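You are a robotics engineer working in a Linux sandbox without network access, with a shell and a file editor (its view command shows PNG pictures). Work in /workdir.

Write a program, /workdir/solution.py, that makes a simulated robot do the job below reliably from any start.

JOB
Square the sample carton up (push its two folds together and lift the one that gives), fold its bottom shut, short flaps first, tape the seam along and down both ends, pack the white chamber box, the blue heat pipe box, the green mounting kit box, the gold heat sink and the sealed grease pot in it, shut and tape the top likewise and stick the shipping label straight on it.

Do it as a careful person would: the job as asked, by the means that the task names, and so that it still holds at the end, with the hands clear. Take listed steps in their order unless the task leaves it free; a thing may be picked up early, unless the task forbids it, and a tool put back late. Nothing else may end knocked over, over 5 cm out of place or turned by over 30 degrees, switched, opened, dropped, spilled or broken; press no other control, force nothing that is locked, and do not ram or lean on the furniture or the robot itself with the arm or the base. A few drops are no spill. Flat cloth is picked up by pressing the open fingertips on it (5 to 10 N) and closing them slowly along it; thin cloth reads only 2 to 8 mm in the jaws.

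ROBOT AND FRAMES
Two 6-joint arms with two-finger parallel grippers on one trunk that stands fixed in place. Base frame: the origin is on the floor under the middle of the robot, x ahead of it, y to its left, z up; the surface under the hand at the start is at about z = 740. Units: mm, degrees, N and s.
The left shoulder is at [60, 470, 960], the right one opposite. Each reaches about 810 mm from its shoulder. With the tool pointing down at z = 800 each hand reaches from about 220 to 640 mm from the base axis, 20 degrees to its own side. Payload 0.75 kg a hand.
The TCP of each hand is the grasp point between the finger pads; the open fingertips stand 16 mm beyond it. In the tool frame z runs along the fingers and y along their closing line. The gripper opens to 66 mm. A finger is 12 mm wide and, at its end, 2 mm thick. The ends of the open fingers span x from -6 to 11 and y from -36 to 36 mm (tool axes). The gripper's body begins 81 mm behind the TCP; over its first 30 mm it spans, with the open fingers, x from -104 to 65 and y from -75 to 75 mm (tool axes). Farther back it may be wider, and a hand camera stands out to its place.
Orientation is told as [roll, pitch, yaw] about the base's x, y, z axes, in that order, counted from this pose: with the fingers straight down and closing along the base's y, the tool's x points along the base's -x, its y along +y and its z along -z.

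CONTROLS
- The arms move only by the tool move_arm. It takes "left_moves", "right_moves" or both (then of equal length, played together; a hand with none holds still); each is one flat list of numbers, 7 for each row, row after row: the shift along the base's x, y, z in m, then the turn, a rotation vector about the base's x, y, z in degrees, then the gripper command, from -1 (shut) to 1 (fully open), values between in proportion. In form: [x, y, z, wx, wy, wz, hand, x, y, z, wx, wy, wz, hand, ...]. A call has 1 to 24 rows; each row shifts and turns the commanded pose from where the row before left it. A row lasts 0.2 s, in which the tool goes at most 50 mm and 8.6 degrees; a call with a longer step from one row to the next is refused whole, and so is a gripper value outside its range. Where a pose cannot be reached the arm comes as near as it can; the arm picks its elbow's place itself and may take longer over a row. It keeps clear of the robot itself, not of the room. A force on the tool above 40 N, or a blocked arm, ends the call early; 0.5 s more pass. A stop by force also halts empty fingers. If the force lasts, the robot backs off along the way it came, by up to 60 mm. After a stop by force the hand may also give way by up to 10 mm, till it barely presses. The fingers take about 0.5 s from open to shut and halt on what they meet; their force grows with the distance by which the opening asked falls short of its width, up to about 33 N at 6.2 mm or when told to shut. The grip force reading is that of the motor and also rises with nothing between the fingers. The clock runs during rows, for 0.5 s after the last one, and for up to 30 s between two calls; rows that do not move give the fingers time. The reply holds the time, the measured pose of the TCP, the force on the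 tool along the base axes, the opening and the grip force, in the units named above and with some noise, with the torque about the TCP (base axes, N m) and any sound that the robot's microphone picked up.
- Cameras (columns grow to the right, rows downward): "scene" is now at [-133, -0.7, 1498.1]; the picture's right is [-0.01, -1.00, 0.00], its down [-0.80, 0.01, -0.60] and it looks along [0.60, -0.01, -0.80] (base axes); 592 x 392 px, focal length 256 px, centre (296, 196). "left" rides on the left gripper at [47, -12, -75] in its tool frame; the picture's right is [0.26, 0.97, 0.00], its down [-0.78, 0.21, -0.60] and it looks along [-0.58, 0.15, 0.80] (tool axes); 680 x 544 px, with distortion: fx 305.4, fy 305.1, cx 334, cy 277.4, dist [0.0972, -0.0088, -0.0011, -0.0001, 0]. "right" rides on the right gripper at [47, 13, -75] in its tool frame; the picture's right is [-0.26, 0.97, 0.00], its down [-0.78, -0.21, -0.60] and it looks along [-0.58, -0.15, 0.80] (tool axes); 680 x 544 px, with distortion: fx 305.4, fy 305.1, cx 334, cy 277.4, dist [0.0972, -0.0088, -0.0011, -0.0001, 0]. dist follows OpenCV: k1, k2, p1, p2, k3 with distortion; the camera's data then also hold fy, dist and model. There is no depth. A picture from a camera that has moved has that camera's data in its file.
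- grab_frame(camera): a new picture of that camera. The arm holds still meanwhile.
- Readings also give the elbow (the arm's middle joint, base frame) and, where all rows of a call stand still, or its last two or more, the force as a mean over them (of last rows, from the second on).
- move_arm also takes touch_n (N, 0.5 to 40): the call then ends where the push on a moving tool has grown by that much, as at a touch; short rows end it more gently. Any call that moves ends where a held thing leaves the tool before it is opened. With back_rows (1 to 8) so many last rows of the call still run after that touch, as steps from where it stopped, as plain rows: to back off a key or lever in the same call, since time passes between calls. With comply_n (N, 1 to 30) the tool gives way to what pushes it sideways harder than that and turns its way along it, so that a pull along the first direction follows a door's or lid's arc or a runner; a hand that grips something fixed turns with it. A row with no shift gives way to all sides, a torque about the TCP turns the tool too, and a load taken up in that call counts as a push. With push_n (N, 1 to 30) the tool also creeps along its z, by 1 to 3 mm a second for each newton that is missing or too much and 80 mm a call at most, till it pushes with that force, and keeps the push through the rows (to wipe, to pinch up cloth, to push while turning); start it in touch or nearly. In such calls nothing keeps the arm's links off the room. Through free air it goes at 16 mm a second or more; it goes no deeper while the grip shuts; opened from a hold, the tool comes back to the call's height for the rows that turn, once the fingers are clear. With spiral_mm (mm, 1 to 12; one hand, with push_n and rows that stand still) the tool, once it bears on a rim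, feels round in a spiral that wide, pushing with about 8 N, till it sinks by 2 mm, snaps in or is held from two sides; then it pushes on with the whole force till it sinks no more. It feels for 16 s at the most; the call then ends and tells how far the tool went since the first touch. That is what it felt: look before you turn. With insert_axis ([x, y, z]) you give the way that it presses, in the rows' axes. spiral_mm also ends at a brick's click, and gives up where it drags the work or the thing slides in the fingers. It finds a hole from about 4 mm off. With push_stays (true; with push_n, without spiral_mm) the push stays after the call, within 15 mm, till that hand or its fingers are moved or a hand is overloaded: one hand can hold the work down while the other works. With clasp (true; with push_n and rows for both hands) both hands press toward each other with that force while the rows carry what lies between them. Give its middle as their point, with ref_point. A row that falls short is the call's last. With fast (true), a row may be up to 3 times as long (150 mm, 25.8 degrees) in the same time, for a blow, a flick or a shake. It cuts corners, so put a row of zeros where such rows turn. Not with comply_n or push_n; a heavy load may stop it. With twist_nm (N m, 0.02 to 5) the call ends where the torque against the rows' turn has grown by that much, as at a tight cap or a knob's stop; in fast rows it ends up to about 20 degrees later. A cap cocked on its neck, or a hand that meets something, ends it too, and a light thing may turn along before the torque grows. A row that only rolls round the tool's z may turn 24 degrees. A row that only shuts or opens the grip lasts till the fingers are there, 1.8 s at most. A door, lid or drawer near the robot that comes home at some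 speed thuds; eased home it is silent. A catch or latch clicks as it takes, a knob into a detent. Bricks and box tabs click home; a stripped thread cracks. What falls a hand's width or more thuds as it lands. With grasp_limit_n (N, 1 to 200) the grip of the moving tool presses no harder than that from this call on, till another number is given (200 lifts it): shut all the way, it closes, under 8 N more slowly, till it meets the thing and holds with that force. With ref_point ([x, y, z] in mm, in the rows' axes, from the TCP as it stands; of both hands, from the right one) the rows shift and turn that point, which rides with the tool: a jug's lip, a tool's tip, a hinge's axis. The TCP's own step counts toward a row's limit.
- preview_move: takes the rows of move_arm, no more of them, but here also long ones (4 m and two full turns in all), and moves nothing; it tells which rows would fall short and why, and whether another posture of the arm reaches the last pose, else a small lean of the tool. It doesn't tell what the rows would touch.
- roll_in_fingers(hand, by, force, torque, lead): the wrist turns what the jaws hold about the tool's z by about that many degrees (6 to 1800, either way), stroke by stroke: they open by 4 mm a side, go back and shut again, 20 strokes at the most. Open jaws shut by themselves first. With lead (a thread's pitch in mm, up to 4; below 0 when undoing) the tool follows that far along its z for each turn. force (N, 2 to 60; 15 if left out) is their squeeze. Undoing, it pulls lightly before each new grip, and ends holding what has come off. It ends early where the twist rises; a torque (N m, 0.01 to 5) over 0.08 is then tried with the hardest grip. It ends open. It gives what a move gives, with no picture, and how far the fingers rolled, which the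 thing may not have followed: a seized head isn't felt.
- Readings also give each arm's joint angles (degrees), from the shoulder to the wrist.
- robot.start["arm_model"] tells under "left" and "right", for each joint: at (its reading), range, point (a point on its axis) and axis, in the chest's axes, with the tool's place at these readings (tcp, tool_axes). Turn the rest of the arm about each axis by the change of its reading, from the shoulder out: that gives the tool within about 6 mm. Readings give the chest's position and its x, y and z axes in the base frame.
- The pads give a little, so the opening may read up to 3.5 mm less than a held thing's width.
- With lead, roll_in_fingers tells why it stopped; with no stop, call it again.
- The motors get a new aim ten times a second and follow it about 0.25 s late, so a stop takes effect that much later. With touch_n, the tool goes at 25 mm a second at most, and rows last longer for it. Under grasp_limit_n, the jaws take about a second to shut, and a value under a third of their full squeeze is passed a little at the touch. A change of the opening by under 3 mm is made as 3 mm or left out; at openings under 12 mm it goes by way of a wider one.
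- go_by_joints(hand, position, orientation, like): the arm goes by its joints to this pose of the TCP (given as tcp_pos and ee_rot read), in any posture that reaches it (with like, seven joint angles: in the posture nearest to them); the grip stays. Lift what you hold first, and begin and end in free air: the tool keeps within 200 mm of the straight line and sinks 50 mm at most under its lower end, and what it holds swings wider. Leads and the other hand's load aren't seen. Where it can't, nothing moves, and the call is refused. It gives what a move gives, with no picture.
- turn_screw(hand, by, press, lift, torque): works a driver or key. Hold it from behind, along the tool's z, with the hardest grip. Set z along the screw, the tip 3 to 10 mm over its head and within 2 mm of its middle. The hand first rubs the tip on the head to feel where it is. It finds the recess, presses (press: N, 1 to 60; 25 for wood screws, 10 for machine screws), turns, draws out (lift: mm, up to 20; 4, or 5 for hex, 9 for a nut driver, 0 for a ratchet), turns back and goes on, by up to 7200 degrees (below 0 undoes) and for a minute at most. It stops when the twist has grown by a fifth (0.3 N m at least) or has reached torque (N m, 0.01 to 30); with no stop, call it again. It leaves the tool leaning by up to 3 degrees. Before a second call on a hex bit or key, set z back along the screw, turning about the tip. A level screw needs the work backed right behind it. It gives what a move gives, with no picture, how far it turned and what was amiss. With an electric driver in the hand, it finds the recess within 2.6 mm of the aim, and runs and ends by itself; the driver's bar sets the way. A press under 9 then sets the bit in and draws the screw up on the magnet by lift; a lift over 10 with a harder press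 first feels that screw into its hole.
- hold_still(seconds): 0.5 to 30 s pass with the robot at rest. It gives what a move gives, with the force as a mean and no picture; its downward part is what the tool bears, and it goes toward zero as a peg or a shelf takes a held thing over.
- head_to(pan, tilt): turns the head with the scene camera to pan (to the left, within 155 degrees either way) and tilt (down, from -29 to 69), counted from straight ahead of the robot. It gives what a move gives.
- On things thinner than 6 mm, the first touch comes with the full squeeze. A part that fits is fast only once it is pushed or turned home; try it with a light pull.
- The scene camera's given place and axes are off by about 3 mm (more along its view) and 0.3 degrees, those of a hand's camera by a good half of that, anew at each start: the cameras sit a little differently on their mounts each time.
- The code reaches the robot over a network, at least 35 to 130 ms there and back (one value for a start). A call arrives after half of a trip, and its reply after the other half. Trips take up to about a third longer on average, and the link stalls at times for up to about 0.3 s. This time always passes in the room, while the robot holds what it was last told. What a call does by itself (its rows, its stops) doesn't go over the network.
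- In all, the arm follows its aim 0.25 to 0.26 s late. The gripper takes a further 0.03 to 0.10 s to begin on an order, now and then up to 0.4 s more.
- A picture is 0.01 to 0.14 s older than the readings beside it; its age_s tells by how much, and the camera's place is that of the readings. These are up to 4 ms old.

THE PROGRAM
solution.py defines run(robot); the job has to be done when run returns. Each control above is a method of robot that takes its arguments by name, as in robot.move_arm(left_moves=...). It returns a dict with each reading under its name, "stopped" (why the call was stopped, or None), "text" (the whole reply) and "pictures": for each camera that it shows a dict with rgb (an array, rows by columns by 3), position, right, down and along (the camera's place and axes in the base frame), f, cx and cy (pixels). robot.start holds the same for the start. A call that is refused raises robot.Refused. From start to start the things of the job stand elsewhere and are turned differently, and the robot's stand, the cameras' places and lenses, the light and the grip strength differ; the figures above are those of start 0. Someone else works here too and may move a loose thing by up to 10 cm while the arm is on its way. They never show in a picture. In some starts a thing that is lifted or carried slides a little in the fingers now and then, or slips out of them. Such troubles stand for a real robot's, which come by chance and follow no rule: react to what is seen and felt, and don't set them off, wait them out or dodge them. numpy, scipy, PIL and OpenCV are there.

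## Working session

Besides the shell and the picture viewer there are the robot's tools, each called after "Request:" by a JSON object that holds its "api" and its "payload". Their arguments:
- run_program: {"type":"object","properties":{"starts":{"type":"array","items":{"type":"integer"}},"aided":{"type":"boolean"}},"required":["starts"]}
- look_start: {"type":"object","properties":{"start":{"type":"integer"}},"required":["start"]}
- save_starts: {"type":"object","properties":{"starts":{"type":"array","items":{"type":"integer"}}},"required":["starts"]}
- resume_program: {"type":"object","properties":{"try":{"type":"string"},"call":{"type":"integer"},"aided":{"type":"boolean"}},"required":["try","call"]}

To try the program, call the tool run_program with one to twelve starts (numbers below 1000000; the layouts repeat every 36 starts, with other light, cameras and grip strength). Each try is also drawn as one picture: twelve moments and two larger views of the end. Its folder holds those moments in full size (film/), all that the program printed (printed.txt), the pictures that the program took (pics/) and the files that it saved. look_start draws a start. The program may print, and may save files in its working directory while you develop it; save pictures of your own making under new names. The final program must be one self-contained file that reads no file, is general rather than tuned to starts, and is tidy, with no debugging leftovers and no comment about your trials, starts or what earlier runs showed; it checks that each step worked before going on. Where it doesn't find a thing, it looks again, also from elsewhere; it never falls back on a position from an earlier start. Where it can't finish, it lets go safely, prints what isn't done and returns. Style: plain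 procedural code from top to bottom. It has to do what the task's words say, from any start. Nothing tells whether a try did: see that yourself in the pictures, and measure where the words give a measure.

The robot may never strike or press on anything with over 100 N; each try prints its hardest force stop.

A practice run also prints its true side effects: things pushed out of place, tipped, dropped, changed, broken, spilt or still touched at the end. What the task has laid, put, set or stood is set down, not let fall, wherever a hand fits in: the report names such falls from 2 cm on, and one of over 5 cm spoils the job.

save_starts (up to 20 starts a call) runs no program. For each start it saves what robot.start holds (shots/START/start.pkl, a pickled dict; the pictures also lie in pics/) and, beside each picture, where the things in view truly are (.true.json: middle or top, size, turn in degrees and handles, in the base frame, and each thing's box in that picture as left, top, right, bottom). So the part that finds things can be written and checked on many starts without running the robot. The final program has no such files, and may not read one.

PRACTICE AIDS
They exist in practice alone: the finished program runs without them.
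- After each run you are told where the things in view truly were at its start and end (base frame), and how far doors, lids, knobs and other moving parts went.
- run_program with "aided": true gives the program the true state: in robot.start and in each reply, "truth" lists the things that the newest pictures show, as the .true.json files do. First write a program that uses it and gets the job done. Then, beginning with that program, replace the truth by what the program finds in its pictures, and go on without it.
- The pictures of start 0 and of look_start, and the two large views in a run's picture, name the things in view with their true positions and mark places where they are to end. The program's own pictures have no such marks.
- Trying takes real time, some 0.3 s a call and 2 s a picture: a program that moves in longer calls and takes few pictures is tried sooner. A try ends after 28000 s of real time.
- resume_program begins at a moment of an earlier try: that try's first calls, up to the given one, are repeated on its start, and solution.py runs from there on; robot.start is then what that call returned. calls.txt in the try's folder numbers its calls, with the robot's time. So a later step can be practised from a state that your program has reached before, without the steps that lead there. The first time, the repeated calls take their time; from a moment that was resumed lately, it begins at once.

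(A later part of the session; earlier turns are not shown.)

```bash
cd /workdir/dev; cat mot.py nav.py devx.py
```

```text
S = {}
HANDS = ('left', 'right')
UP = A(0, 0, 1)
class Trouble(Exception):
    """A step did not work and cannot be mended."""
def read_pose(h):
    r = S['reply']; return np.array(r[h + '_tcp_pos'], float), rot_of(r[h + '_ee_rot'])
def joints(h): return joints_of(S['reply'], h) + S['offset'][h]
def pose(h):
    q = joints_of(S['reply'], h); p, R = read_pose(h)
    (p0, R0), (p1, R1) = fk(h, q), fk(h, q + S['offset'][h])
    return p + p1 - p0, R1 @ R0.T @ R
def force(h): return np.array(S['reply'][h + '_force'], float)
def width(h): return float(S['reply'][h + '_width'])
def weight_torque(h, q):
    p, R, at, axes = chain(h, q); s, e, w = at[0], at[2], at[4]; g = np.zeros(6)
    for last, c, kg in ((1, (s + e) / 2, 0.8), (2, e + 0.35 * (w - e), 0.32), (3, e + 0.85 * (w - e), 0.42), (5, p - R @ A(-10, 0, 125), 0.85), (5, p + R @ S['load'][h][0], S['load'][h][1])):
        g[:last + 1] += (np.cross((c - at[:last + 1]) / 1000, A(0, 0, -9.81 * kg)) * axes[:last + 1]).sum(1)
    return g
def aim_for(h, q, way):
    """The pose to command so that the soft joints come to rest at q after turning the given way."""
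    g = weight_torque(h, q)
    p, R = fk(h, q - S['offset'][h] - A(0, 0.177, 0.05, 0.17, 0.5, 0) * g + way * A(0.22, 0.68 + 0.074 * abs(g[1]), 0.52, 0.3, 0.3, 0.22))
    return p + S['trim'][h], R
def begin(robot):
    S.update(robot=robot, reply=robot.start, offset={h: np.zeros(6) for h in HANDS}, fix={c: np.zeros(6) for c in HANDS + ('scene',)}, jaw={h: 66.0 for h in HANDS}, load={h: (np.zeros(3), 0) for h in HANDS}, aim={}, goal={}, way={}, trim={}, things={}, held={h: np.zeros((0, 4)) for h in HANDS})
    for h in HANDS: resync(h)
def resync(h):
    """After a stop the command lies where the arm is."""
    S['goal'][h] = joints(h); S['way'][h] = np.zeros(6); S['trim'][h] = np.zeros(3); S['aim'][h] = aim_for(h, S['goal'][h], 0)
def anchor(h):
    """Sets the command anew in free air, so that it is known exactly."""
    resync(h); p, R = aim_for(h, S['goal'][h], 0)
    S['reply'] = S['robot'].go_by_joints(hand=h, position=p.tolist(), orientation=rpy_of(R).tolist()); S['aim'][h] = p, R
def play(paths, pace=49.5, **options):
    """paths[h]: list of (true joint angles, jaw opening), one for each row. Tells whether it ran to its end."""
    n = max(len(p) for p in paths.values()); rows = {h: [] for h in paths}; aims = {h: [] for h in paths}
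    for i in range(n):
        step = {}
        for h, path in paths.items():
            q, jaw = path[min(i, len(path) - 1)]; d = q - S['goal'][h]
            S['way'][h] = np.where(np.abs(d) > 0.03, np.sign(d), S['way'][h]); S['goal'][h] = q
            if jaw is not None: S['jaw'][h] = jaw
            old, new = S['aim'][h], aim_for(h, q, S['way'][h]); S['aim'][h] = new
            step[h] = (new[0] - old[0], rvof(new[1] @ old[1].T), old)
        parts = max(1, int(np.ceil(max(max(np.linalg.norm(a) / pace, np.linalg.norm(b) / min(8.55, pace / 2.5)) for a, b, _ in step.values()))))
        for h, (a, b, old) in step.items():
            rows[h] += [[*(a / parts / 1000), *(b / parts), np.clip(S['jaw'][h] / 33 - 1, -1, 1)]] * parts
    for i in range(0, len(rows[h]), 24):
        S['reply'] = S['robot'].move_arm(**{h + '_moves': [float(v) for row in rows[h][i:i + 24] for v in row] for h in rows}, **options)
        if S['reply']['stopped'] or 'out of reach' in S['reply']['text']:
            for h in paths: resync(h)
            return False
    return True
def solve(h, p, R, near=None):
    q = ik(h, np.asarray(p, float), R, sides=[np.sign(S['goal'][h][4])])
    if q is None: raise Trouble(f'the {h} hand cannot reach {np.round(p)}')
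    return q
def through(h, poses):
    path, q = [], S['goal'][h]
    for p, R, jaw in poses:
        q, old = solve(h, p, R, q), q; path.append((q, jaw))
        if np.abs(q - old).max() > 45: raise Trouble(f'the {h} wrist would have to turn over at {np.round(p)}')
    return path
def plan(h, poses):
    """Joint angles for all poses in the wrist posture that has most room, and that room in degrees."""
    best = (None, -9)
    for side in (1, -1):
        Q = [ik(h, *poses[0][:2], sides=[side])]
        for p, R, *_ in poses[1:]:
            if Q[-1] is not None: Q.append(ik(h, p, R, sides=[side]))
        if Q[-1] is None or (len(Q) > 1 and np.abs(np.diff(Q, axis=0)).max() > 90): continue
        Q = np.array(Q)
        room = min((Q - LIMITS[:, 0]).min(), (LIMITS[:, 1] - Q).min(), np.abs(Q[:, 4]).min() - 8, Q[:, 2].min() - 25)
        if room > best[1] and best[1] < 3: best = (Q, room)
    return best
def jump(h, q):
    """Goes by the joints, also into the wrist's other posture."""
    S['trim'][h] = np.zeros(3); way = np.sign(q - S['goal'][h]); p, R = aim_for(h, q, way)
    like = np.insert((q - S['offset'][h]) * A(SIDE[h], 1, 1, SIDE[h], 1, SIDE[h]), 2, 0)
    S['reply'] = S['robot'].go_by_joints(hand=h, position=p.tolist(), orientation=rpy_of(R).tolist(), like=like.tolist())
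    S['goal'][h], S['way'][h], S['aim'][h] = q, way, (p, R)
    if S['reply']['stopped']: resync(h)
    return not S['reply']['stopped']
def line(a, b, n):
    turn = rvof(b[1] @ a[1].T)
    return [(a[0] + (b[0] - a[0]) * t, rv(turn * t) @ a[1], b[2] if len(b) > 2 else None) for t in np.arange(1, n + 1) / n]
def rows_for(a, b, step):
    return max(1, int(np.ceil(max(np.linalg.norm(b[0] - a[0]) / step, np.linalg.norm(rvof(b[1] @ a[1].T)) / min(8, step / 3)))))
def goal(h): return fk(h, S['goal'][h])
def go(step=40, wait=0, options=None, **goals):
    n = max(rows_for(goal(h), g, step) for h, g in goals.items())
    paths = {h: through(h, line(goal(h), g, n)) for h, g in goals.items()}
    return play({h: p + p[-1:] * wait for h, p in paths.items()}, **(options or {}))
def swing(wait=0, **goals):
    """Goes by the joints; a goal is (joint angles, jaw) or (position, rotation, jaw)."""
    for h in goals: S['trim'][h] = np.zeros(3)
    ends = {h: g[0] if len(g[0]) == 6 else solve(h, g[0], g[1]) for h, g in goals.items()}; n = 1
    for h, q in ends.items():
        P = [fk(h, S['goal'][h] + (q - S['goal'][h]) * t) for t in np.linspace(0, 1, 11)]
        n = max([n, int(np.abs(q - S['goal'][h]).max() / 10) + 1] + [int(10 * max(np.linalg.norm(a[0] - b[0]) / 45, np.linalg.norm(rvof(a[1] @ b[1].T)) / 7.8)) + 1 for a, b in zip(P, P[1:])])
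    return play({h: [(S['goal'][h] + (q - S['goal'][h]) * min(1, (i + 1) / n), goals[h][-1]) for i in range(n + wait)] for h, q in ends.items()})
def jaws(wait=3, options=None, **openings):
    return play({h: [(S['goal'][h], w)] * wait for h, w in openings.items()}, **(options or {}))
def settle(*hands):
    """In free air: trims the command by most of what the hand has missed its goal by."""
    for h in hands: S['trim'][h] = np.clip(S['trim'][h] + 0.8 * (goal(h)[0] - pose(h)[0]), -8, 8)
def look(name):
    raw = prepare(camera_of(S['robot'].grab_frame(camera=name)['pictures'][name]))
    raw['name'] = name
    if name != 'scene':
        raw['q'] = joints_of(S['reply'], name); p, R = fk(name, raw['q'])
        raw['mount'] = (R.T @ (raw['p'] - p), R.T @ raw['R'])
    raw['told'] = (raw['p'], raw['R'])
    return corrected(raw, S['offset'].get(name), S['fix'][name])
def corrected(cam, offset, fix):
    p, R = cam['told']
    if cam['name'] != 'scene':
        t, T = fk(cam['name'], cam['q'] + offset); p, R = t + T @ cam['mount'][0], T @ cam['mount'][1]
    return dict(cam, p=p + R @ fix[:3], R=R @ rv(fix[3:]))
def mirror(h, v): return A(v[0], v[1] * SIDE[h], v[2])
def park(*hands):
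    swing(**{h: (A(SIDE[h] * 20, -25, 115, 0, 75, SIDE[h] * 20), 66) for h in hands})
def top_view(cam, image, z, box, cell):
    X, Y = np.meshgrid(np.arange(box[0], box[1], cell), np.arange(box[2], box[3], cell), indexing='ij')
    P = np.stack([X, Y, X * 0 + z], -1); uv = project(cam, P).astype(np.float32)
    uv[(P - cam['p']) @ cam['R'][:, 2] < 10] = -9
    return cv2.remap(image, uv[..., 0], uv[..., 1], cv2.INTER_LINEAR)
FLAT = carton_boards(2, np.zeros((2, 4)))
def find_flat(cam):
    card = np.where(cam['light'] < cam['dark'], 0, np.where((cam['share'] > 0.25) & (cam['share'] < 0.68), 1, -1)).astype(np.float32)
    box, cell = (-20, 800, -560, 400), 5; seen = top_view(cam, card, TABLE + 12, box, cell); best = (-1, None)
    u, v = np.meshgrid(np.arange(-56, 57) * cell, np.arange(-56, 57) * cell, indexing='ij')
    for yaw in range(-140, -39, 3):
        c, s = np.cos(np.radians(yaw)), np.sin(np.radians(yaw)); a, b = np.abs(u * c + v * s), np.abs(v * c - u * s)
        score = cv2.filter2D(seen, -1, np.where((a < 205) & (b < 137), 1, np.where((a < 225) & (b < 157), -1, 0)).astype(np.float32), borderType=cv2.BORDER_CONSTANT)
        i, j = np.unravel_index(score.argmax(), score.shape)
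        if score[i, j] > best[0]: best = (score[i, j], A(box[0] + i * cell, box[2] + j * cell, yaw))
    if best[0] < 2200: return None
    x, n, _, _ = fit_outline(lambda x: ([cam], placed(FLAT, *flat_pose(*x))), best[1], [20, 20, 5], [6, 4, 3])
    return x if n > 20 else None
def view_joints(h, eye, target, roll):
    """Joint angles that put the hand's camera near eye with the target in the clear part of its picture."""
    for _ in range(14):
        z = unit(target - eye); R = frame(z, x=A(-1, 0, 0)); q = ik(h, eye + 75 * z, R, margin=0)
        if q is not None:
            q[5] = roll; R = fk(h, q)[1] @ Ry(20); q = ik(h, eye - R @ A(47, 0, -75), R, q, margin=4)
        if q is not None and q[2] > 40 and q[4] > 15: return q
        eye = eye + 15 * unit(shoulder(h) - eye) * A(1, 1, 0)
def calibrate(scene, flat):
    mid = A(flat[0], flat[1], TABLE); cams = [scene]
    for h in HANDS:
        for offset, roll in (((-20, -130, 340), 10), ((-130, -110, 300), 70), ((-20, -300, 260), 120), ((110, -200, 290), -10), ((-40, -220, 340), -80)):
            q = view_joints(h, np.clip(mid + mirror(h, offset), (270, -900, 0), (560, 900, 2000)), mid, roll * SIDE[h])
            if q is not None: swing(wait=2, **{h: (q, 66)}); cams.append(look(h))
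        park(h)
    def world(x):
        offset = {'left': x[3:9], 'right': x[9:15]}; fix = {'left': x[15:21], 'right': x[21:27], 'scene': x[27:33]}
        return [corrected(c, offset.get(c['name']), fix[c['name']] + slack) for c, slack in zip(cams, x[33:].reshape(-1, 6))], placed(FLAT, *flat_pose(*x[:3]))
    spread = np.r_[10, 10, 2, [0.5, 0.5, 0.5, 1.5, 1.5, 1.5] * 2, [0.6, 0.6, 1, 0.08, 0.08, 0.08] * 2, 3, 3, 5, 0.3, 0.3, 0.3, [1, 1, 1, 0.12, 0.12, 0.12] * len(cams)]
    x, n, error, total = fit_outline(world, np.r_[flat, 0 * spread[3:]], spread, [45, 30, 20, 10, 5, 3, 3, 2, 2], gap=10)
    S['offset'] = {'left': x[3:9], 'right': x[9:15]}; S['fix'] = {'left': x[15:21], 'right': x[21:27], 'scene': x[27:33]}
    for h in HANDS: S['goal'][h] = S['goal'][h] + S['offset'][h]
    log('calibrated', x[:3], n, total, error, x[3:9], x[9:15], x[15:33], np.abs(x[33:].reshape(-1, 6)).max(0))
    return x[:3]
HAND_BALLS = np.array([(x, y, -96, 19) for x in (-11, 11) for y in (-62, -31, 0, 31, 62)] + [(-86, 0, -113, 27), (-60, 0, -112, 22), (-35, 0, -112, 20), (47, -10, -90, 21), (47, 10, -90, 21), (0, 0, -130, 37), (0, 0, -165, 37), (0, 0, -200, 37)], float)
FINGER_BALLS = np.array([(2.5, 2, 10, 6.5), (2.5, 4, -2, 8), (2.5, 6, -16, 10), (2.5, 8, -34, 13), (2.5, 12, -57, 18)], float)
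def block(low, high): return (A(*low) + A(*high)) / 2, np.eye(3), (A(*high) - A(*low)) / 2
ROOM = {'table': [block((-400, -900, 600), (1400, 900, TABLE))], 'robot': [block((-420, -640, 700), (177, 640, 833)), block((-300, -60, 800), (-110, 60, 1600))]}
def turned(axis, degrees):
    c, s = np.cos(np.radians(degrees)), np.sin(np.radians(degrees)); M = np.zeros((len(c), 3, 3)); i, j = (axis + 1) % 3, (axis + 2) % 3
    M[:, axis, axis] = 1; M[:, i, i] = M[:, j, j] = c; M[:, j, i] = s; M[:, i, j] = -s
    return M
def balls(h, Q, jaw=None, fingers=True):
    """Balls that cover the arm and what it holds, for each row of joint angles: their middles and radii."""
    Q = np.atleast_2d(Q); jaw = S['jaw'][h] if jaw is None else jaw
    R2 = turned(2, Q[:, 0]) @ turned(1, Q[:, 1]); R3 = R2 @ turned(1, Q[:, 2]); R6 = R3 @ turned(2, Q[:, 3]) @ turned(1, Q[:, 4]) @ turned(2, Q[:, 5])
    elbow = shoulder(h) + R2 @ A(59.55, 0, 300); wrist = elbow + 300 * R3[:, :, 2]; finger = FINGER_BALLS + A(0, jaw / 2, 0, 0)
    own = np.vstack([HAND_BALLS] + [finger, finger * A(1, -1, 1, 1), S['held'][h]] * fingers)
    hand = wrist[:, None] + (own[:, :3] + A(0, 0, 199.7)) @ R6.transpose(0, 2, 1)
    arm = np.stack([elbow + (wrist - elbow) * t for t in np.linspace(0, 0.86, 7)] + [shoulder(h) + (elbow - shoulder(h)) * t for t in (0.4, 0.6, 0.8)], 1)
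    return np.concatenate([hand, arm], 1), np.r_[own[:, 3], [34] * 10]
def box_gap(P, boxes):
    C, B, H = (np.array(v) for v in zip(*boxes))
    d = np.abs((P.reshape(1, -1, 3) - C[:, None]) @ B) - H[:, None]
    return (np.linalg.norm(np.maximum(d, 0), axis=-1) + np.minimum(d.max(-1), 0)).min(0).reshape(P.shape[:-1])
def arms_gap(one, other):
    (P, r), (U, s) = one, other
    return (np.linalg.norm(P[:, :, None] - U[:, None], axis=-1) - r[:, None] - s).min((1, 2))
def obstacles(*but): return [b for name, boxes in {**ROOM, **S['things']}.items() if name not in but for b in boxes]
def clearance(h, Q, boxes, jaw=None, fingers=True):
    P, r = balls(h, Q, jaw, fingers)
    return (box_gap(P, boxes) - r).min(1)
def other(h): return HANDS[h == 'left']
def joint_rows(h, corners):
    """Joint angles, a row apart, on straight lines between the corners."""
    out = []
    for a, b in zip(corners, corners[1:]):
        P = balls(h, np.linspace(a, b, 7), fingers=False)[0]; R = [fk(h, q) for q in np.linspace(a, b, 7)]
        n = max([np.abs(b - a).max() / 12] + [6 * max(np.linalg.norm(u[0] - v[0]) / 45, np.linalg.norm(rvof(u[1] @ v[1].T)) / 7.8) for u, v in zip(R, R[1:])])
        out += list(np.linspace(a, b, int(n) + 2)[1:])
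    return out
def route(h, end, beside, jaw):
    """Corners of a short way by the joints that keeps clear of all things and of the other arm at the given angles."""
    start = S['goal'][h]; boxes = obstacles(); rival = balls(other(h), beside); dice = np.random.default_rng(1); weight = A(1, 1.2, 0.8, 0.4, 0.5, 0.3)
    def gaps(Q):
        mine = balls(h, Q, jaw)
        return np.minimum((box_gap(mine[0], boxes) - mine[1]).min(1), arms_gap(mine, rival) - 10)
    near = np.minimum(gaps([start, end]) - 2, 25)
    def free(a, b):
        Q = np.linspace(a, b, int(np.abs((b - a) * weight).sum() / 2.5) + 3)
        wanted = np.minimum(*(np.minimum(25, g + 0.8 * np.abs((Q - q) * weight).sum(1)) for g, q in zip(near, (start, end))))
        return np.all(gaps(Q) >= wanted)
    if free(start, end): return [start, end]
    trees = [[[start]], [[end]]]
    for tries in range(400):
        side = tries % 2; tree = trees[side]; spread = min(1, 0.25 + tries / 80); root = tree[dice.integers(len(tree)) if tries > 60 else 0]
        via = root[-1] + (trees[1 - side][0][0] - root[-1]) * dice.uniform(0, 0.7) + spread * (A(SIDE[h] * -8, -22, 0, 0, 0, 0) + dice.normal(size=6) * A(16, 14, 20, 18, 18, 18))
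        via = np.clip(via, (-120, -70, 30, -170, -100, -170), (120, 65, 150, 170, 118, 170)); via[4] = np.sign(root[-1][4]) * max(22, abs(via[4]))
        if not free(root[-1], via): continue
        tree.append(root + [via])
        for mate in sorted(trees[1 - side], key=lambda w: np.abs((w[-1] - via) * weight).sum() + 30 * len(w))[:3]:
            if free(via, mate[-1]):
                way = tree[-1] + mate[::-1]
                return way[::-1] if side else way
    raise Trouble(f'the {h} hand finds no free way')
def travel(wait=1, **goals):
    """Brings the hands through free air to their goals: (position, rotation, jaw) or (joint angles, jaw)."""
    ends = {h: g[0] if len(g[0]) == 6 else solve(h, g[0], g[1]) for h, g in goals.items()}
    def rows(h, beside):
        jaw = goals[h][-1]; S['trim'][h] = np.zeros(3)
        return [(q, jaw) for q in joint_rows(h, route(h, ends[h], beside, max(S['jaw'][h], jaw or 0))) + [ends[h]] * wait]
    if len(goals) == 2 and all(ends[h][4] * S['goal'][h][4] > 0 for h in goals):
        paths = {h: rows(h, PARKED[other(h)]) for h in goals}; n = max(len(p) for p in paths.values())
        gap = arms_gap(*(balls(h, [p[min(i, len(p) - 1)][0] for i in range(n)]) for h, p in paths.items()))
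        if gap.min() >= min(30, gap[0] - 2, gap[-1] - 2): return play(paths)
    for h in sorted(goals, key=lambda h: -arms_gap(balls(h, ends[h]), balls(other(h), S['goal'][other(h)]))[0]):
        path = rows(h, S['goal'][other(h)]); bend = np.array([q[4] for q, _ in path]) * np.sign(S['goal'][h][4])
        if bend[-1] < 0:
            first, last = np.argmax(bend < 10), np.argmax(bend < max(-12, bend[-1] + 0.01))
            if not ((first == 0 or play({h: path[:first]})) and jump(h, path[last][0])): return False
            path = path[last:]
        if not play({h: path}): return False
    return True
PARKED = {h: A(SIDE[h] * 20, -25, 115, 0, 75, SIDE[h] * 20) for h in HANDS}
def park(*hands): return travel(**{h: (PARKED[h], None if S['load'][h][1] else 66) for h in hands})
np.set_printoptions(suppress=True, linewidth=220, precision=1)
CALLS = []; LOG = open('log.txt', 'w')
def log(*a): print(' '.join(str(v) for v in ['[%d]' % (len(CALLS) + S.get('call0', 0))] + [np.round(v, 2).tolist() if isinstance(v, np.ndarray) else round(v, 2) if isinstance(v, float) else v for v in a]).replace(',', '').replace('.0 ', ' ').replace('.0]', ']'), file=LOG, flush=True)
class Spy:
    def __init__(s, robot): s.r = robot; s.start = robot.start; s.Refused = robot.Refused
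    def __getattr__(s, name):
        def call(**kw):
            r = getattr(s.r, name)(**kw)
            if 'truth' in r: S['truth'] = {t['name']: t for t in r['truth']}
            if name != 'preview_move':
                CALLS.append((name, {k: v for k, v in kw.items()}, {k: v for k, v in r.items() if k not in ('pictures', 'text')}, pickle.loads(pickle.dumps({k: S.get(k) for k in ('aim', 'goal', 'offset', 'fix')}))))
                if r['stopped']: log('STOP', r['stopped'])
                extra = [l for l in r['text'].splitlines() if not any(l.startswith(k) for k in ('time_s', 'left_', 'right_', 'chest', 'head pan', 'left joints', 'right joints', 'taken', 'stops so far'))]
                if extra and not r['stopped']: log('TEXT', ' | '.join(extra)[:300])
            return r
        return call
def start_no(): return int(os.getcwd().split('start')[-1].split('_')[0])
def show(tag, *hands):
    for h in hands:
        p, R = pose(h); g, G = goal(h)
        log(tag, h[0], 'p', p.round(0), 'err', (p - g).round(1), rvof(R @ G.T).round(1), 'F', force(h), 'w', width(h), 'q', joints(h).round(0))
def carton_truth(tag=''):
    T = S.get('truth', {}); c = T.get('sample carton')
    log(tag, 'carton', (c['centre'], c['yaw'], c['tilt']) if c else None, {n[14:].replace(' flap', '').replace('bottom', 'b').replace('top', 't'): t['now'] for n, t in T.items() if 'now' in t})
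def checkpoint(name):
    n = len(CALLS) + S.get('call0', 0)
    pickle.dump({**{k: v for k, v in S.items() if k != 'robot'}, 'call0': n}, open(f'ck_{name}.pkl', 'wb')); log('CHECKPOINT', name, os.path.basename(os.getcwd()), n)
def restore(robot, run, name):
    S.update(pickle.load(open(f'/workdir/runs/{run}/ck_{name}.pkl', 'rb'))); S['robot'] = robot; S.setdefault('things', {}); S.setdefault('held', {h: np.zeros((0, 4)) for h in HANDS})
def cached(robot):
    """skip the calibration: take it from an earlier run on the same layout"""
    import glob
    begin(robot); anchor('left'); anchor('right'); park(*HANDS); S['reply'] = robot.head_to(pan=0, tilt=52)
    n = start_no(); fs = sorted(glob.glob(f'/workdir/runs/*_start{n}/ck_cal.pkl')); fs = [f for f in fs if f.split('/')[3] >= '007'] or sorted(glob.glob(f'/workdir/runs/*_start{n % 36}/ck_cal.pkl'))
    K = pickle.load(open(fs[-1], 'rb')); S['offset'] = K['offset']; S['flat'] = K['flat']
    if fs[-1].split('/')[3].endswith(f'start{n}'): S['fix'] = K['fix']
    for h in HANDS: S['goal'][h] = S['goal'][h] + S['offset'][h]
    return S['flat']
def now(*names): return [S['truth'].get('sample carton ' + n, {}).get('now') for n in names]
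def brief(tag, *hands): log(tag, *[v for h in hands for v in (h[0], (pose(h)[0] - goal(h)[0]).round().astype(int), force(h).round().astype(int))])
def run(robot):
    watchdog(WATCH)
    try: main(Spy(robot))
    except Trouble as e: log('TROUBLE', e); traceback.print_exc(file=LOG); print('TROUBLE', e)
    finally: pickle.dump(CALLS, open('calls.pkl', 'wb'))
def true_things():
    for n, t in S['truth'].items():
        if 'size' in t and 'carton' not in n:
            if 'label' in n: S['things']['feeder'] = [(A(*t['centre']) + Rz(t['yaw']) @ A(0, 14, -38), Rz(t['yaw']), A(60, 72, 38))]
            elif 'tape' not in n or 'gun' in n: S['things'][n.replace('sealed grease ', '').split()[0]] = [(A(*t['centre']), Rz(t['yaw']), A(*t['size']) / 2)]
    S['things']['leaflet'] = [(A(760, 0, 873), Ry(20), A(12, 300, 150))]
def st(tag):
    T = S['truth']; c = T.get('sample carton', {})
    brief(f"{tag} ang {angle_now()} C {c.get('centre')} {c.get('yaw')} {c.get('tilt')} {now(*[w + S.get('end', ' bottom') + ' flap' for w in ('left', 'right', 'front', 'back')]) if c.get('tilt', 0) > 45 else ''}", *HANDS)
def angle_now():
    l, b, r = now('left wall', 'back wall', 'right wall'); return l if l is not None else r if r is not None else 180 - b if b is not None else 90
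def see(lying=False):
    look('scene'); c = S['truth']['sample carton']; t = angle_now(); R = Rz(c['yaw'] - 180 * (c['yaw'] > 100)) @ Rx(90 * lying); st('see'); true_things()
    f = [[a or 0 for a in now(*[w + e + ' flap' for w in ('front', 'right', 'back', 'left')])] for e in (' top', ' bottom')]
    p = A(*c['centre']) - R @ carton_boards(t, np.zeros((2, 4)))[0][0]; S['things']['carton'] = placed(carton_boards(t, f), p, R)
    return p, R, t
def spot(name):
    t = next((t for n, t in S['truth'].items() if name in n and 'size' in t), None); c = S['truth'].get('sample carton inside')
    if t and c: log(name, (Rz(c['yaw'] - 180).T @ (A(*t['centre']) - c['top'])).round(), wrap(t['yaw'] - c['yaw']), t.get('tilt'), 'C', c['top'], c['yaw'])
```

```bash
cd /workdir/dev; cat sq.py tp.py tv.py
```

```text
def cs(a): return np.cos(np.radians(a)), np.sin(np.radians(a))
def tag(t): S['tag'] = t
def track(pace=49.5, **poses):
    if not play({h: through(h, p) for h, p in poses.items()}, pace): raise Trouble('a move was stopped: ' + str(S['reply']['stopped']))
def shifted(g, v, jaw=None): return g[0] + v, g[1], g[2] if jaw is None and len(g) > 2 else jaw
def backed(g, by, jaw=None): return shifted(g, -by * g[1][:, 2], jaw)
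def at_tip(tip, R, jaw, x=2.5, y=0): return tip - R @ A(x, y, 16), R, jaw
def leaning(out, tilt, jaw_line=None):
    """A hand that points down and leans towards out; without jaw_line its big camera is on the upper side."""
    z = -out * cs(tilt)[1] - UP * cs(tilt)[0]
    return frame(z, x=out - UP * 0.1) if jaw_line is None else frame(z, y=jaw_line)
def reach(**ways):
    """Brings each hand to the first of its poses, in a wrist posture that suits all of them."""
    ends = {h: plan(h, poses)[0] for h, poses in ways.items()}
    for h, Q in ends.items():
        if Q is None: raise Trouble(f'the {h} hand cannot follow the way from {np.round(ways[h][0][0])}')
    return travel(**{h: (Q[0], ways[h][0][2]) for h, Q in ends.items()})
def dense(poses, step=30):
    out = [poses[0]]
    for b in poses[1:]: out += line(out[-1], b, rows_for(out[-1], b, step))
    return out
def open_up(flat, height=10, over=121):
    e = Rz(flat[2]) @ A(1, 0, 0); a = np.cross(UP, e); c = A(flat[0], flat[1], TABLE) - 20 * a; gap = 40
    def stop(out, z, tilt=18): return at_tip(c - (205 + out) * e + z * UP, leaning(-e, tilt), 50, -3)
    def fork(tip, tilt=25):
        R = frame(-e * cs(tilt)[1] - UP * cs(tilt)[0], x=-a)
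        return at_tip(tip, R, gap, 2.5, np.sign(R[:, 1] @ e) * gap / 2)
    def beside(out, z): return fork(c + (205 + out) * e + z * UP)
    def arc(t):
        tilt = np.interp(t, (20, 60, 100, 160), (25, 40, 40, 10)); (ct, st_), (cw, sw) = cs(t), cs(max(t, 90 - tilt))
        fold = c + (35 + 170 * ct) * e + (4 + 170 * st_) * UP
        seat = CARD * (e * st_ - UP * ct) - (e * cw + UP * sw) * (gap * cs(tilt)[1] - CARD * (1 + ct)) / sw
        return fork(fold + seat * np.interp(t, (10, 35), (0, 1)) + np.interp(t, (9, 25, 50, 70), (22, 13, 2, 0)) * unit(c - 205 * e - fold), tilt)
    tag('over'); swing(wait=1, right=beside(14, 70), left=stop(12, 70))
    go(step=20, right=beside(14, 15), left=stop(12, 18)); settle(*HANDS)
    tag('down'); go(step=7, wait=1, right=beside(14, -5), left=stop(12, 2)); felt = pose('right')[0][2] - beside(14, 0)[0][2]; st(f'table {felt:.1f}')
    c2 = felt * UP
    go(step=9, wait=1, right=beside(12, felt + height)); miss = pose('right')[0][2] - goal('right')[0][2]; st('level')
    S['trim']['right'][2] -= miss
    go(step=6, right=beside(-19, felt + height), left=stop(-5, 3)); st('touch')
    tag('lift'); track(right=[shifted(arc(t), c2) for t in (3.5, 5, 7, 9, 12)]); st('12')
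    track(right=[shifted(arc(t), c2) for t in (15, 19, 24)]); st('24')
    def pressed(t): return shifted(arc(t), c2 - np.interp(t, (66, 84, 95, 120), (0, 3, 3, 0)) * UP)
    T = (30, 36, 42, 48, 54, 60, 66, 72, 78, 84, 88)
    track(right=[pressed(t) for t in T], left=[stop(np.interp(t, (30, 50, 88), (-5, -3, 1)), np.interp(t, (30, 88), (4, 13)), np.interp(t, (24, 88), (18, 44))) for t in T]); st('88')
    tag('bend'); track(left=[shifted(goal('left'), -e * u + UP * v) for u, v in ((8, 3), (18, 14), (35, 40), (60, 80), (85, 120), (110, 160), (140, 190))]); st('left off')
    track(right=[pressed(t) for t in list(np.linspace(88, over, 10)[1:]) + [over] * S.get('dwell', 2)]); st('over')
    track(right=[shifted(arc(t), c2 + 2 * UP) for t in np.linspace(over, 104, 7)[1:]] + [shifted(arc(t), d * UP) for t, d in ((98, 6), (93, 12), (88, 24), (85, 45), (85, 80))])
def flap_frame(carton, i):
    """Middle of the hinge of the flap on wall i, with its axes: along the hinge, inward, out of the tube."""
    p, R, angle = carton; mid, B, size = carton_boards(angle, np.zeros((2, 4)))[3 * i]
    return p + R @ (mid + size[2] * UP), R @ B
def pinch(carton, i, along, lean, jaw=None, depth=11):
    """The hand that holds flap i by its free edge; lean is towards the end of the hinge that has its sign."""
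    H, B = flap_frame(carton, i); side = np.sign(lean) * B[:, 0]
    return H + along * B[:, 0] + (FLAP - depth) * B[:, 2], frame(-B[:, 2] * cs(abs(lean))[0] - side * cs(abs(lean))[1], x=S.get('flip', 1) * side), jaw
def stages(keys, step=30):
    """Poses of the carton, as (middle, rotation, angle), through the given ones."""
    out = [keys[0]]
    for a, b in zip(keys, keys[1:]):
        turn = rvof(b[1] @ a[1].T); n = int(max(np.linalg.norm(b[0] - a[0]) / step, (np.linalg.norm(turn) + abs(b[2] - a[2])) / 6.5)) + 1
        out += [(a[0] + (b[0] - a[0]) * t, rv(turn * t) @ a[1], a[2] + (b[2] - a[2]) * t) for t in np.arange(1, n + 1) / n]
    return out
def steer(keys, grips, name):
    """Takes the carton by two flaps, leads it through the key poses and lets go."""
    way = stages(keys); ways = {}
    for h, g in grips.items():
        held = [pinch(c, *g) for c in way]; out0, out1 = way[0][1][:, 2], way[-1][1][:, 2]
        ways[h] = [shifted(held[0], out0 * 42 - held[0][1][:, 2] * 15, 56)] + held + [shifted(held[-1], out1 * 48, 56)]
    tag(name + ' reach'); reach(**ways); settle(*HANDS)
    tag(name + ' grip'); go(step=15, wait=1, **{h: w[1] for h, w in ways.items()}); jaws(left=0, right=0, wait=3); st(f"gripped {width('left')} {width('right')}")
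    tag(name); track(**{h: w[2:-1] + w[-2:-1] for h, w in ways.items()}); st(f"led {width('left')} {width('right')}")
    jaws(left=56, right=56, wait=3); go(step=20, **{h: w[-1] for h, w in ways.items()}); st('free')
def standing(x, y, yaw, up=0, angle=90): return A(x, y, TABLE + FLAP + HALF[0] + up), Rz(yaw), angle
def clasp(keys, grips, name, squeeze=7):
    """Takes the carton between both hands by two walls, leads it through the key poses and lets go."""
    way = stages(keys); ways = {}; touch = {}
    for h, (n, w, lean, offset) in grips.items():
        half = np.abs(n) @ A(LONG, WIDE, 0) / 2 + CARD
        def hand(carton, off): return riding(carton, wall_hand(n, w, lean, -1, n * (half + off) + offset))
        ways[h] = [shifted(hand(way[0], 40), 70 * UP), hand(way[0], 22)] + [hand(c, -squeeze) for c in way] + [hand(way[-1], 6), hand(way[-1], 25), shifted(hand(way[-1], 45), 70 * UP)]
    tag(name + ' reach'); reach(**ways); go(wait=1, **{h: w[1] for h, w in ways.items()}); settle(*HANDS)
    tag(name + ' grip'); go(step=7, wait=1, **{h: w[2] for h, w in ways.items()}); st('clasped')
    tag(name); track(**{h: w[3:7] for h, w in ways.items()}); st('lifted'); track(**{h: w[7:-3] + w[-4:-3] for h, w in ways.items()}); st('led')
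    track(**{h: dense(w[-3:]) for h, w in ways.items()}); st('free')
def stand_up(carton, place):
    p, R, angle = carton; end = standing(*place); yaw = np.degrees(np.arctan2(R[1, 0], R[0, 0]))
    keys = [(p, R, 90), (p + 40 * UP, R, 90), ((p + end[0]) / 2 * A(1, 1, 0) + 922 * UP, Rz((yaw + place[2]) / 2) @ Rx(45), 90), standing(*place, 20), standing(*place, 10), standing(*place, 4), standing(*place, -2)]
    clasp(keys, {h: (A(SIDE[h], 0, 0), A(0, -0.9, 0.436), 6, A(0, 35, 0)) for h in HANDS}, 'stand', S.get('squeeze', 14))
def flap_tip(carton, i, angle, radius, along=0, off=0):
    H, B = flap_frame(carton, i); c, s = cs(angle)
    return H + along * B[:, 0] + radius * (B[:, 2] * c + B[:, 1] * s) + (CARD / 2 + off) * (B[:, 2] * s - B[:, 1] * c)
def rest(seconds): S['reply'] = S['robot'].hold_still(seconds=seconds)
def fold_short(carton, top=153):
    def hand(h, t, off=0):
        return at_tip(flap_tip(carton, 2 - int(SIDE[h]), t, np.interp(t, (0, 90, 120, 160), (58, 47, 47, 55)), 0, off), leaning(SIDE[h] * carton[1][:, 0], np.interp(t, (0, 80, 125, 160), (52, 40, 36, 8))), 0, np.interp(t, (35, 60), (-3, 8)))
    ways = {h: [shifted(hand(h, 0, 25), 50 * UP), hand(h, 0, 25), hand(h, 0, 8)] + [hand(h, t) for t in np.linspace(8, top, 15)] for h in HANDS}
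    tag('short reach'); reach(**ways); settle(*HANDS)
    tag('short'); track(**{h: dense(w) for h, w in ways.items()}); rest(4); st('folded')
    track(**{h: [hand(h, t) for t in np.linspace(top, 75, 7)[1:]] + [backed(hand(h, 75), d) for d in (30, 70)] for h in HANDS}); st('released')
def fold_long(carton):
    a = carton[1][:, 1]
    def hand(h, t, off=0):
        return at_tip(flap_tip(carton, 1 + int(-SIDE[h]), t, np.interp(t, (0, 90), (58, 50)), 0, off), leaning(-SIDE[h] * a, np.interp(t, (0, 90), (48, 42)) - 8 * SIDE[h]), 0, np.interp(t, (35, 60), (-3, 8)))
    ways = {h: [shifted(hand(h, 0, 25), 50 * UP), hand(h, 0, 25), hand(h, 0, 8)] + [hand(h, t) for t in (8, 19, 30, 41, 52, 63, 74, 84, 92, 97)] for h in HANDS}
    tag('long reach'); reach(**ways); settle(*HANDS)
    tag('long'); track(**{h: dense(w) for h, w in ways.items()}); rest(4); st('folded')
    track(**{h: [hand(h, t) for t in (80, 65, 50, 40)] + [backed(hand(h, 40), d) for d in (25, 50)] for h in HANDS}); st('released')
def wall_hand(n, w, lean, camera, spot):
    """Carton frame: both open fingertips on the wall at spot, whose normal is n; the fingers lean towards w."""
    R = frame(-n * cs(lean)[0] + w * cs(lean)[1], x=-camera * w - camera * n * 0.5)
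    return spot - R @ A(8 if camera > 0 else -3, 0, 16), R
def riding(carton, hand, jaw=66): return carton[0] + carton[1] @ hand[0], carton[1] @ hand[1], jaw
ROLLER, GRIP = A(141, -52, 0), A(-46, -17, -6)
GUN_BALLS = np.array([(x, -17, 0, 15) for x in (-140, -115, -90, -65)] + [(33 + 30 * c, 8 + 30 * s, 0, 30) for c, s in map(cs, range(0, 360, 60))] + [(100, -30, 0, 30), (128, -42, 0, 29)], float)
def gun_grip(gun, lean=-12, roll=0, twist=0): return gun[0] + gun[1] @ GRIP, gun[1] @ Rz(twist) @ Rx(roll) @ Ry(-lean) @ DOWN @ Rz(180), 50
def carry(h, thing, shape, kg):
    """Notes that the hand holds a thing, given as (middle, rotation) in the tool's frame."""
    S['in hand'] = thing; S['load'][h] = thing[0], kg; S['held'][h] = np.column_stack([thing[0] + shape[:, :3] @ thing[1].T, shape[:, 3]])
def holding(p, R):
    """The pose of the hand that puts the held thing at p, R."""
    T = R @ S['in hand'][1].T; return p - T @ S['in hand'][0], T, 0
CORNER = A(141, -63, -29)
def rolled(gun, by, up=0):
    """The hand that holds the gun rolled up from its side, the roller's end still on the table."""
    R = gun[1] @ Rx(by); return holding(gun[0] + gun[1] @ CORNER - R @ CORNER + up * A(0, 0.45, 1), Rz(-up / 7) @ R)
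def gun_way(gun):
    grip = next(g for g in (gun_grip(gun, -10, r) + (r,) for r in range(4, 30, 2)) if all(ik('right', *backed(g, d)[:2], margin=3, sides=[-1]) is not None and ik('right', *backed(g, d)[:2], sides=[-1])[3] < 0 for d in (0, 70)))
    flat = gun_grip(gun, -10)
    return grip[:3], (flat[1].T @ (gun[0] - flat[0]), flat[1].T @ gun[1]), [(r, 0) for r in np.linspace(grip[3], 57, 8)] + [(57, z) for z in (10, 30, 60, 100, 140)]
def take_gun(gun):
    grip, thing, way = gun_way(gun)
    tag('gun reach'); travel(right=(ik('right', *backed(grip, 70)[:2], sides=[-1]), 50)); settle('right')
    tag('gun'); go(step=15, wait=1, right=grip); brief('at gun', 'right'); jaws(right=0, wait=4); S['things'].pop('red'); brief('shut', 'right')
    carry('right', thing, GUN_BALLS, 0.1); track(14, right=[rolled(gun, *w) for w in way[:8]]); brief('rolled', 'right')
    carry('right', thing, GUN_BALLS, 0.35); track(25, right=[rolled(gun, *w) for w in way[8:]])
def put_gun(gun):
    grip, thing, way = gun_way(gun)
    tag('back reach'); travel(right=(solve('right', *rolled(gun, *way[-1])[:2]), 0))
    tag('back'); track(25, right=[rolled(gun, *w) for w in way[:7:-1]]); S['load']['right'] = thing[0], 0.1; track(14, right=[rolled(gun, *w) for w in way[7::-1]] + [(grip[0], grip[1], 0)])
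    S['load']['right'], S['held']['right'] = (np.zeros(3), 0), np.zeros((0, 4)); jaws(right=50, wait=3); go(step=20, right=backed(grip, 70))
def gun_at(carton, x, z, rise, y=0):
    """The roller's middle at x, z of the carton, the handle raised by that angle from the way of the stroke."""
    p, R = carton[:2]; G = R @ np.column_stack([A(0, 0, -1), A(1, 0, 0), A(0, -1, 0)]) @ Rz(90 - rise)
    return holding(p + R @ A(x, y, z) - G @ ROLLER, G)
TOP, END = HALF[0] + CARD / 2, (LONG + CARD) / 2
def stroke(carton):
    def far(out, down, rise=110): return gun_at(carton, END + 4 + out, TOP - down, rise)
    def top(x, rise): return gun_at(carton, x - 8, TOP + 2, rise)
    def near(out, down, rise=30): return gun_at(carton, -END - 18 - out, TOP - down, rise)
    return {'start': [far(*v) for v in ((40, 70), (20, 70), (8, 69), (-2, 63), (-11, 56), (-19, 49), (-27, 42))],
            'leg': [far(-27, z) for z in (33, 24, 16, 8)],
            'edge': [far(*v) for v in ((-27, 0), (-26, -8), (-25, -15), (-24, -21), (-24, -21), (-24, -10), (-24, -1))] + [top(96, 102), top(85, 96)],
            'along': [top(x, np.interp(x, (-END, -70, 85), (30, 42, 96))) for x in np.linspace(85, -END + 8, 15)[1:]],
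            'corner': [near(*v) for v in ((-8, -3), (2, -3), (11, -2), (14, 4), (5, 7), (-5, 9), (-14, 11), (-22, 13))],
            'down': [near(-24, z, a) for z, a in ((20, 32), (27, 34))],
            'cut': [near(-20, z, a) for z, a in ((31, 40), (35, 46), (38, 52), (40, 58))],
            'off': [near(*v) for v in ((-5, 42, 56), (10, 42, 54), (25, 25, 52), (35, -25, 52))]}
def across(carton, z):
    p, R = carton[:2]; return at_tip(p + R @ A(-75, 0, TOP + z), leaning(-R[:, 0], 25), 66, 8)
def aside(carton, z):
    p, R = carton[:2]; return at_tip(p + R @ A(0, 60, TOP + z), leaning(R[:, 1], 42), 66, 8)
def heard(): return ' '.join(l for l in S['reply']['text'].splitlines() if l.startswith('heard'))
def tape(carton):
    parts = stroke(carton); first = parts['start'][0]
    tag('hold reach'); reach(left=[across(carton, 75)]); settle('left')
    tag('hold'); go(step=12, wait=1, left=across(carton, -16)); st('held')
    tag('tape reach'); travel(right=(solve('right', *shifted(first, 50 * UP)[:2]), 0)); track(12, right=[shifted(first, -8 * UP)] + [first] * 3); measure_gun(); settle('right'); checkpoint('ready')
    tape2(carton)
def tape2(carton):
    for name, part in stroke(carton).items():
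        if name == 'along':
            tag('change'); go(step=15, left=across(carton, 25)); go(left=aside(carton, 25)); go(step=12, wait=1, left=shifted(aside(carton, -20), 5 * carton[1][:, 1])); peek('changed')
        tag(name); track(11, right=part); peek(name)
    go(step=15, left=aside(carton, 10)); go(left=aside(carton, 60))
def turn_over(carton, place):
    """Clasps the long walls, turns the carton end over end and stands it on its taped bottom."""
    p, R = carton[:2]; yaw = np.degrees(np.arctan2(R[1, 0], R[0, 0])); end = A(place[0], place[1], TABLE + CARD / 2 + HALF[0]); high = TABLE + 200
    def hand(h, share, z, off):
        n = A(0, -SIDE[h], 0); w = Ry(210) @ UP; lean = cs(np.interp(share, (0, 1), (-12, 20)))
        T = frame(-n * lean[0] - w * lean[1], x=-w); C = Rz(yaw + wrap(place[2] - yaw) * share) @ Ry(-180 * share); mid = p + (end - p) * share
        return A(mid[0], mid[1], z) + C @ (n * (WIDE / 2 + CARD / 2 + off) - 18 * UP - T @ A(np.interp(share, (0.2, 0.55), (-3, 8)), 0, 16)), C @ T, 66
    squeeze = -10
    ways = {h: [shifted(hand(h, 0, p[2], 40), 90 * UP), hand(h, 0, p[2], 22)] + [hand(h, 0, z, squeeze) for z in (p[2], p[2] + 25, p[2] + 50)] + [hand(h, t, high, squeeze) for t in np.linspace(0.02, 0.9, 21)] + [hand(h, t, end[2] + z, squeeze) for t, z in ((0.94, 125), (0.97, 95), (1, 65), (1, 40), (1, 20), (1, 10), (1, 4), (1, -2), (1, -2))] + [hand(h, 1, end[2], 6), hand(h, 1, end[2] + 5, 25), hand(h, 1, end[2] + 130, 45)] for h in HANDS}
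    tag('turn reach'); reach(**ways); go(wait=1, **{h: w[1] for h, w in ways.items()}); settle(*HANDS)
    tag('turn grip'); go(step=7, wait=1, **{h: w[2] for h, w in ways.items()}); st('clasped')
    tag('turn'); track(**{h: w[3:6] for h, w in ways.items()}); st('lifted'); track(**{h: w[6:-3] for h, w in ways.items()}); st('led')
    tag('turn off'); track(**{h: dense(w[-3:]) for h, w in ways.items()}); st('free')
```

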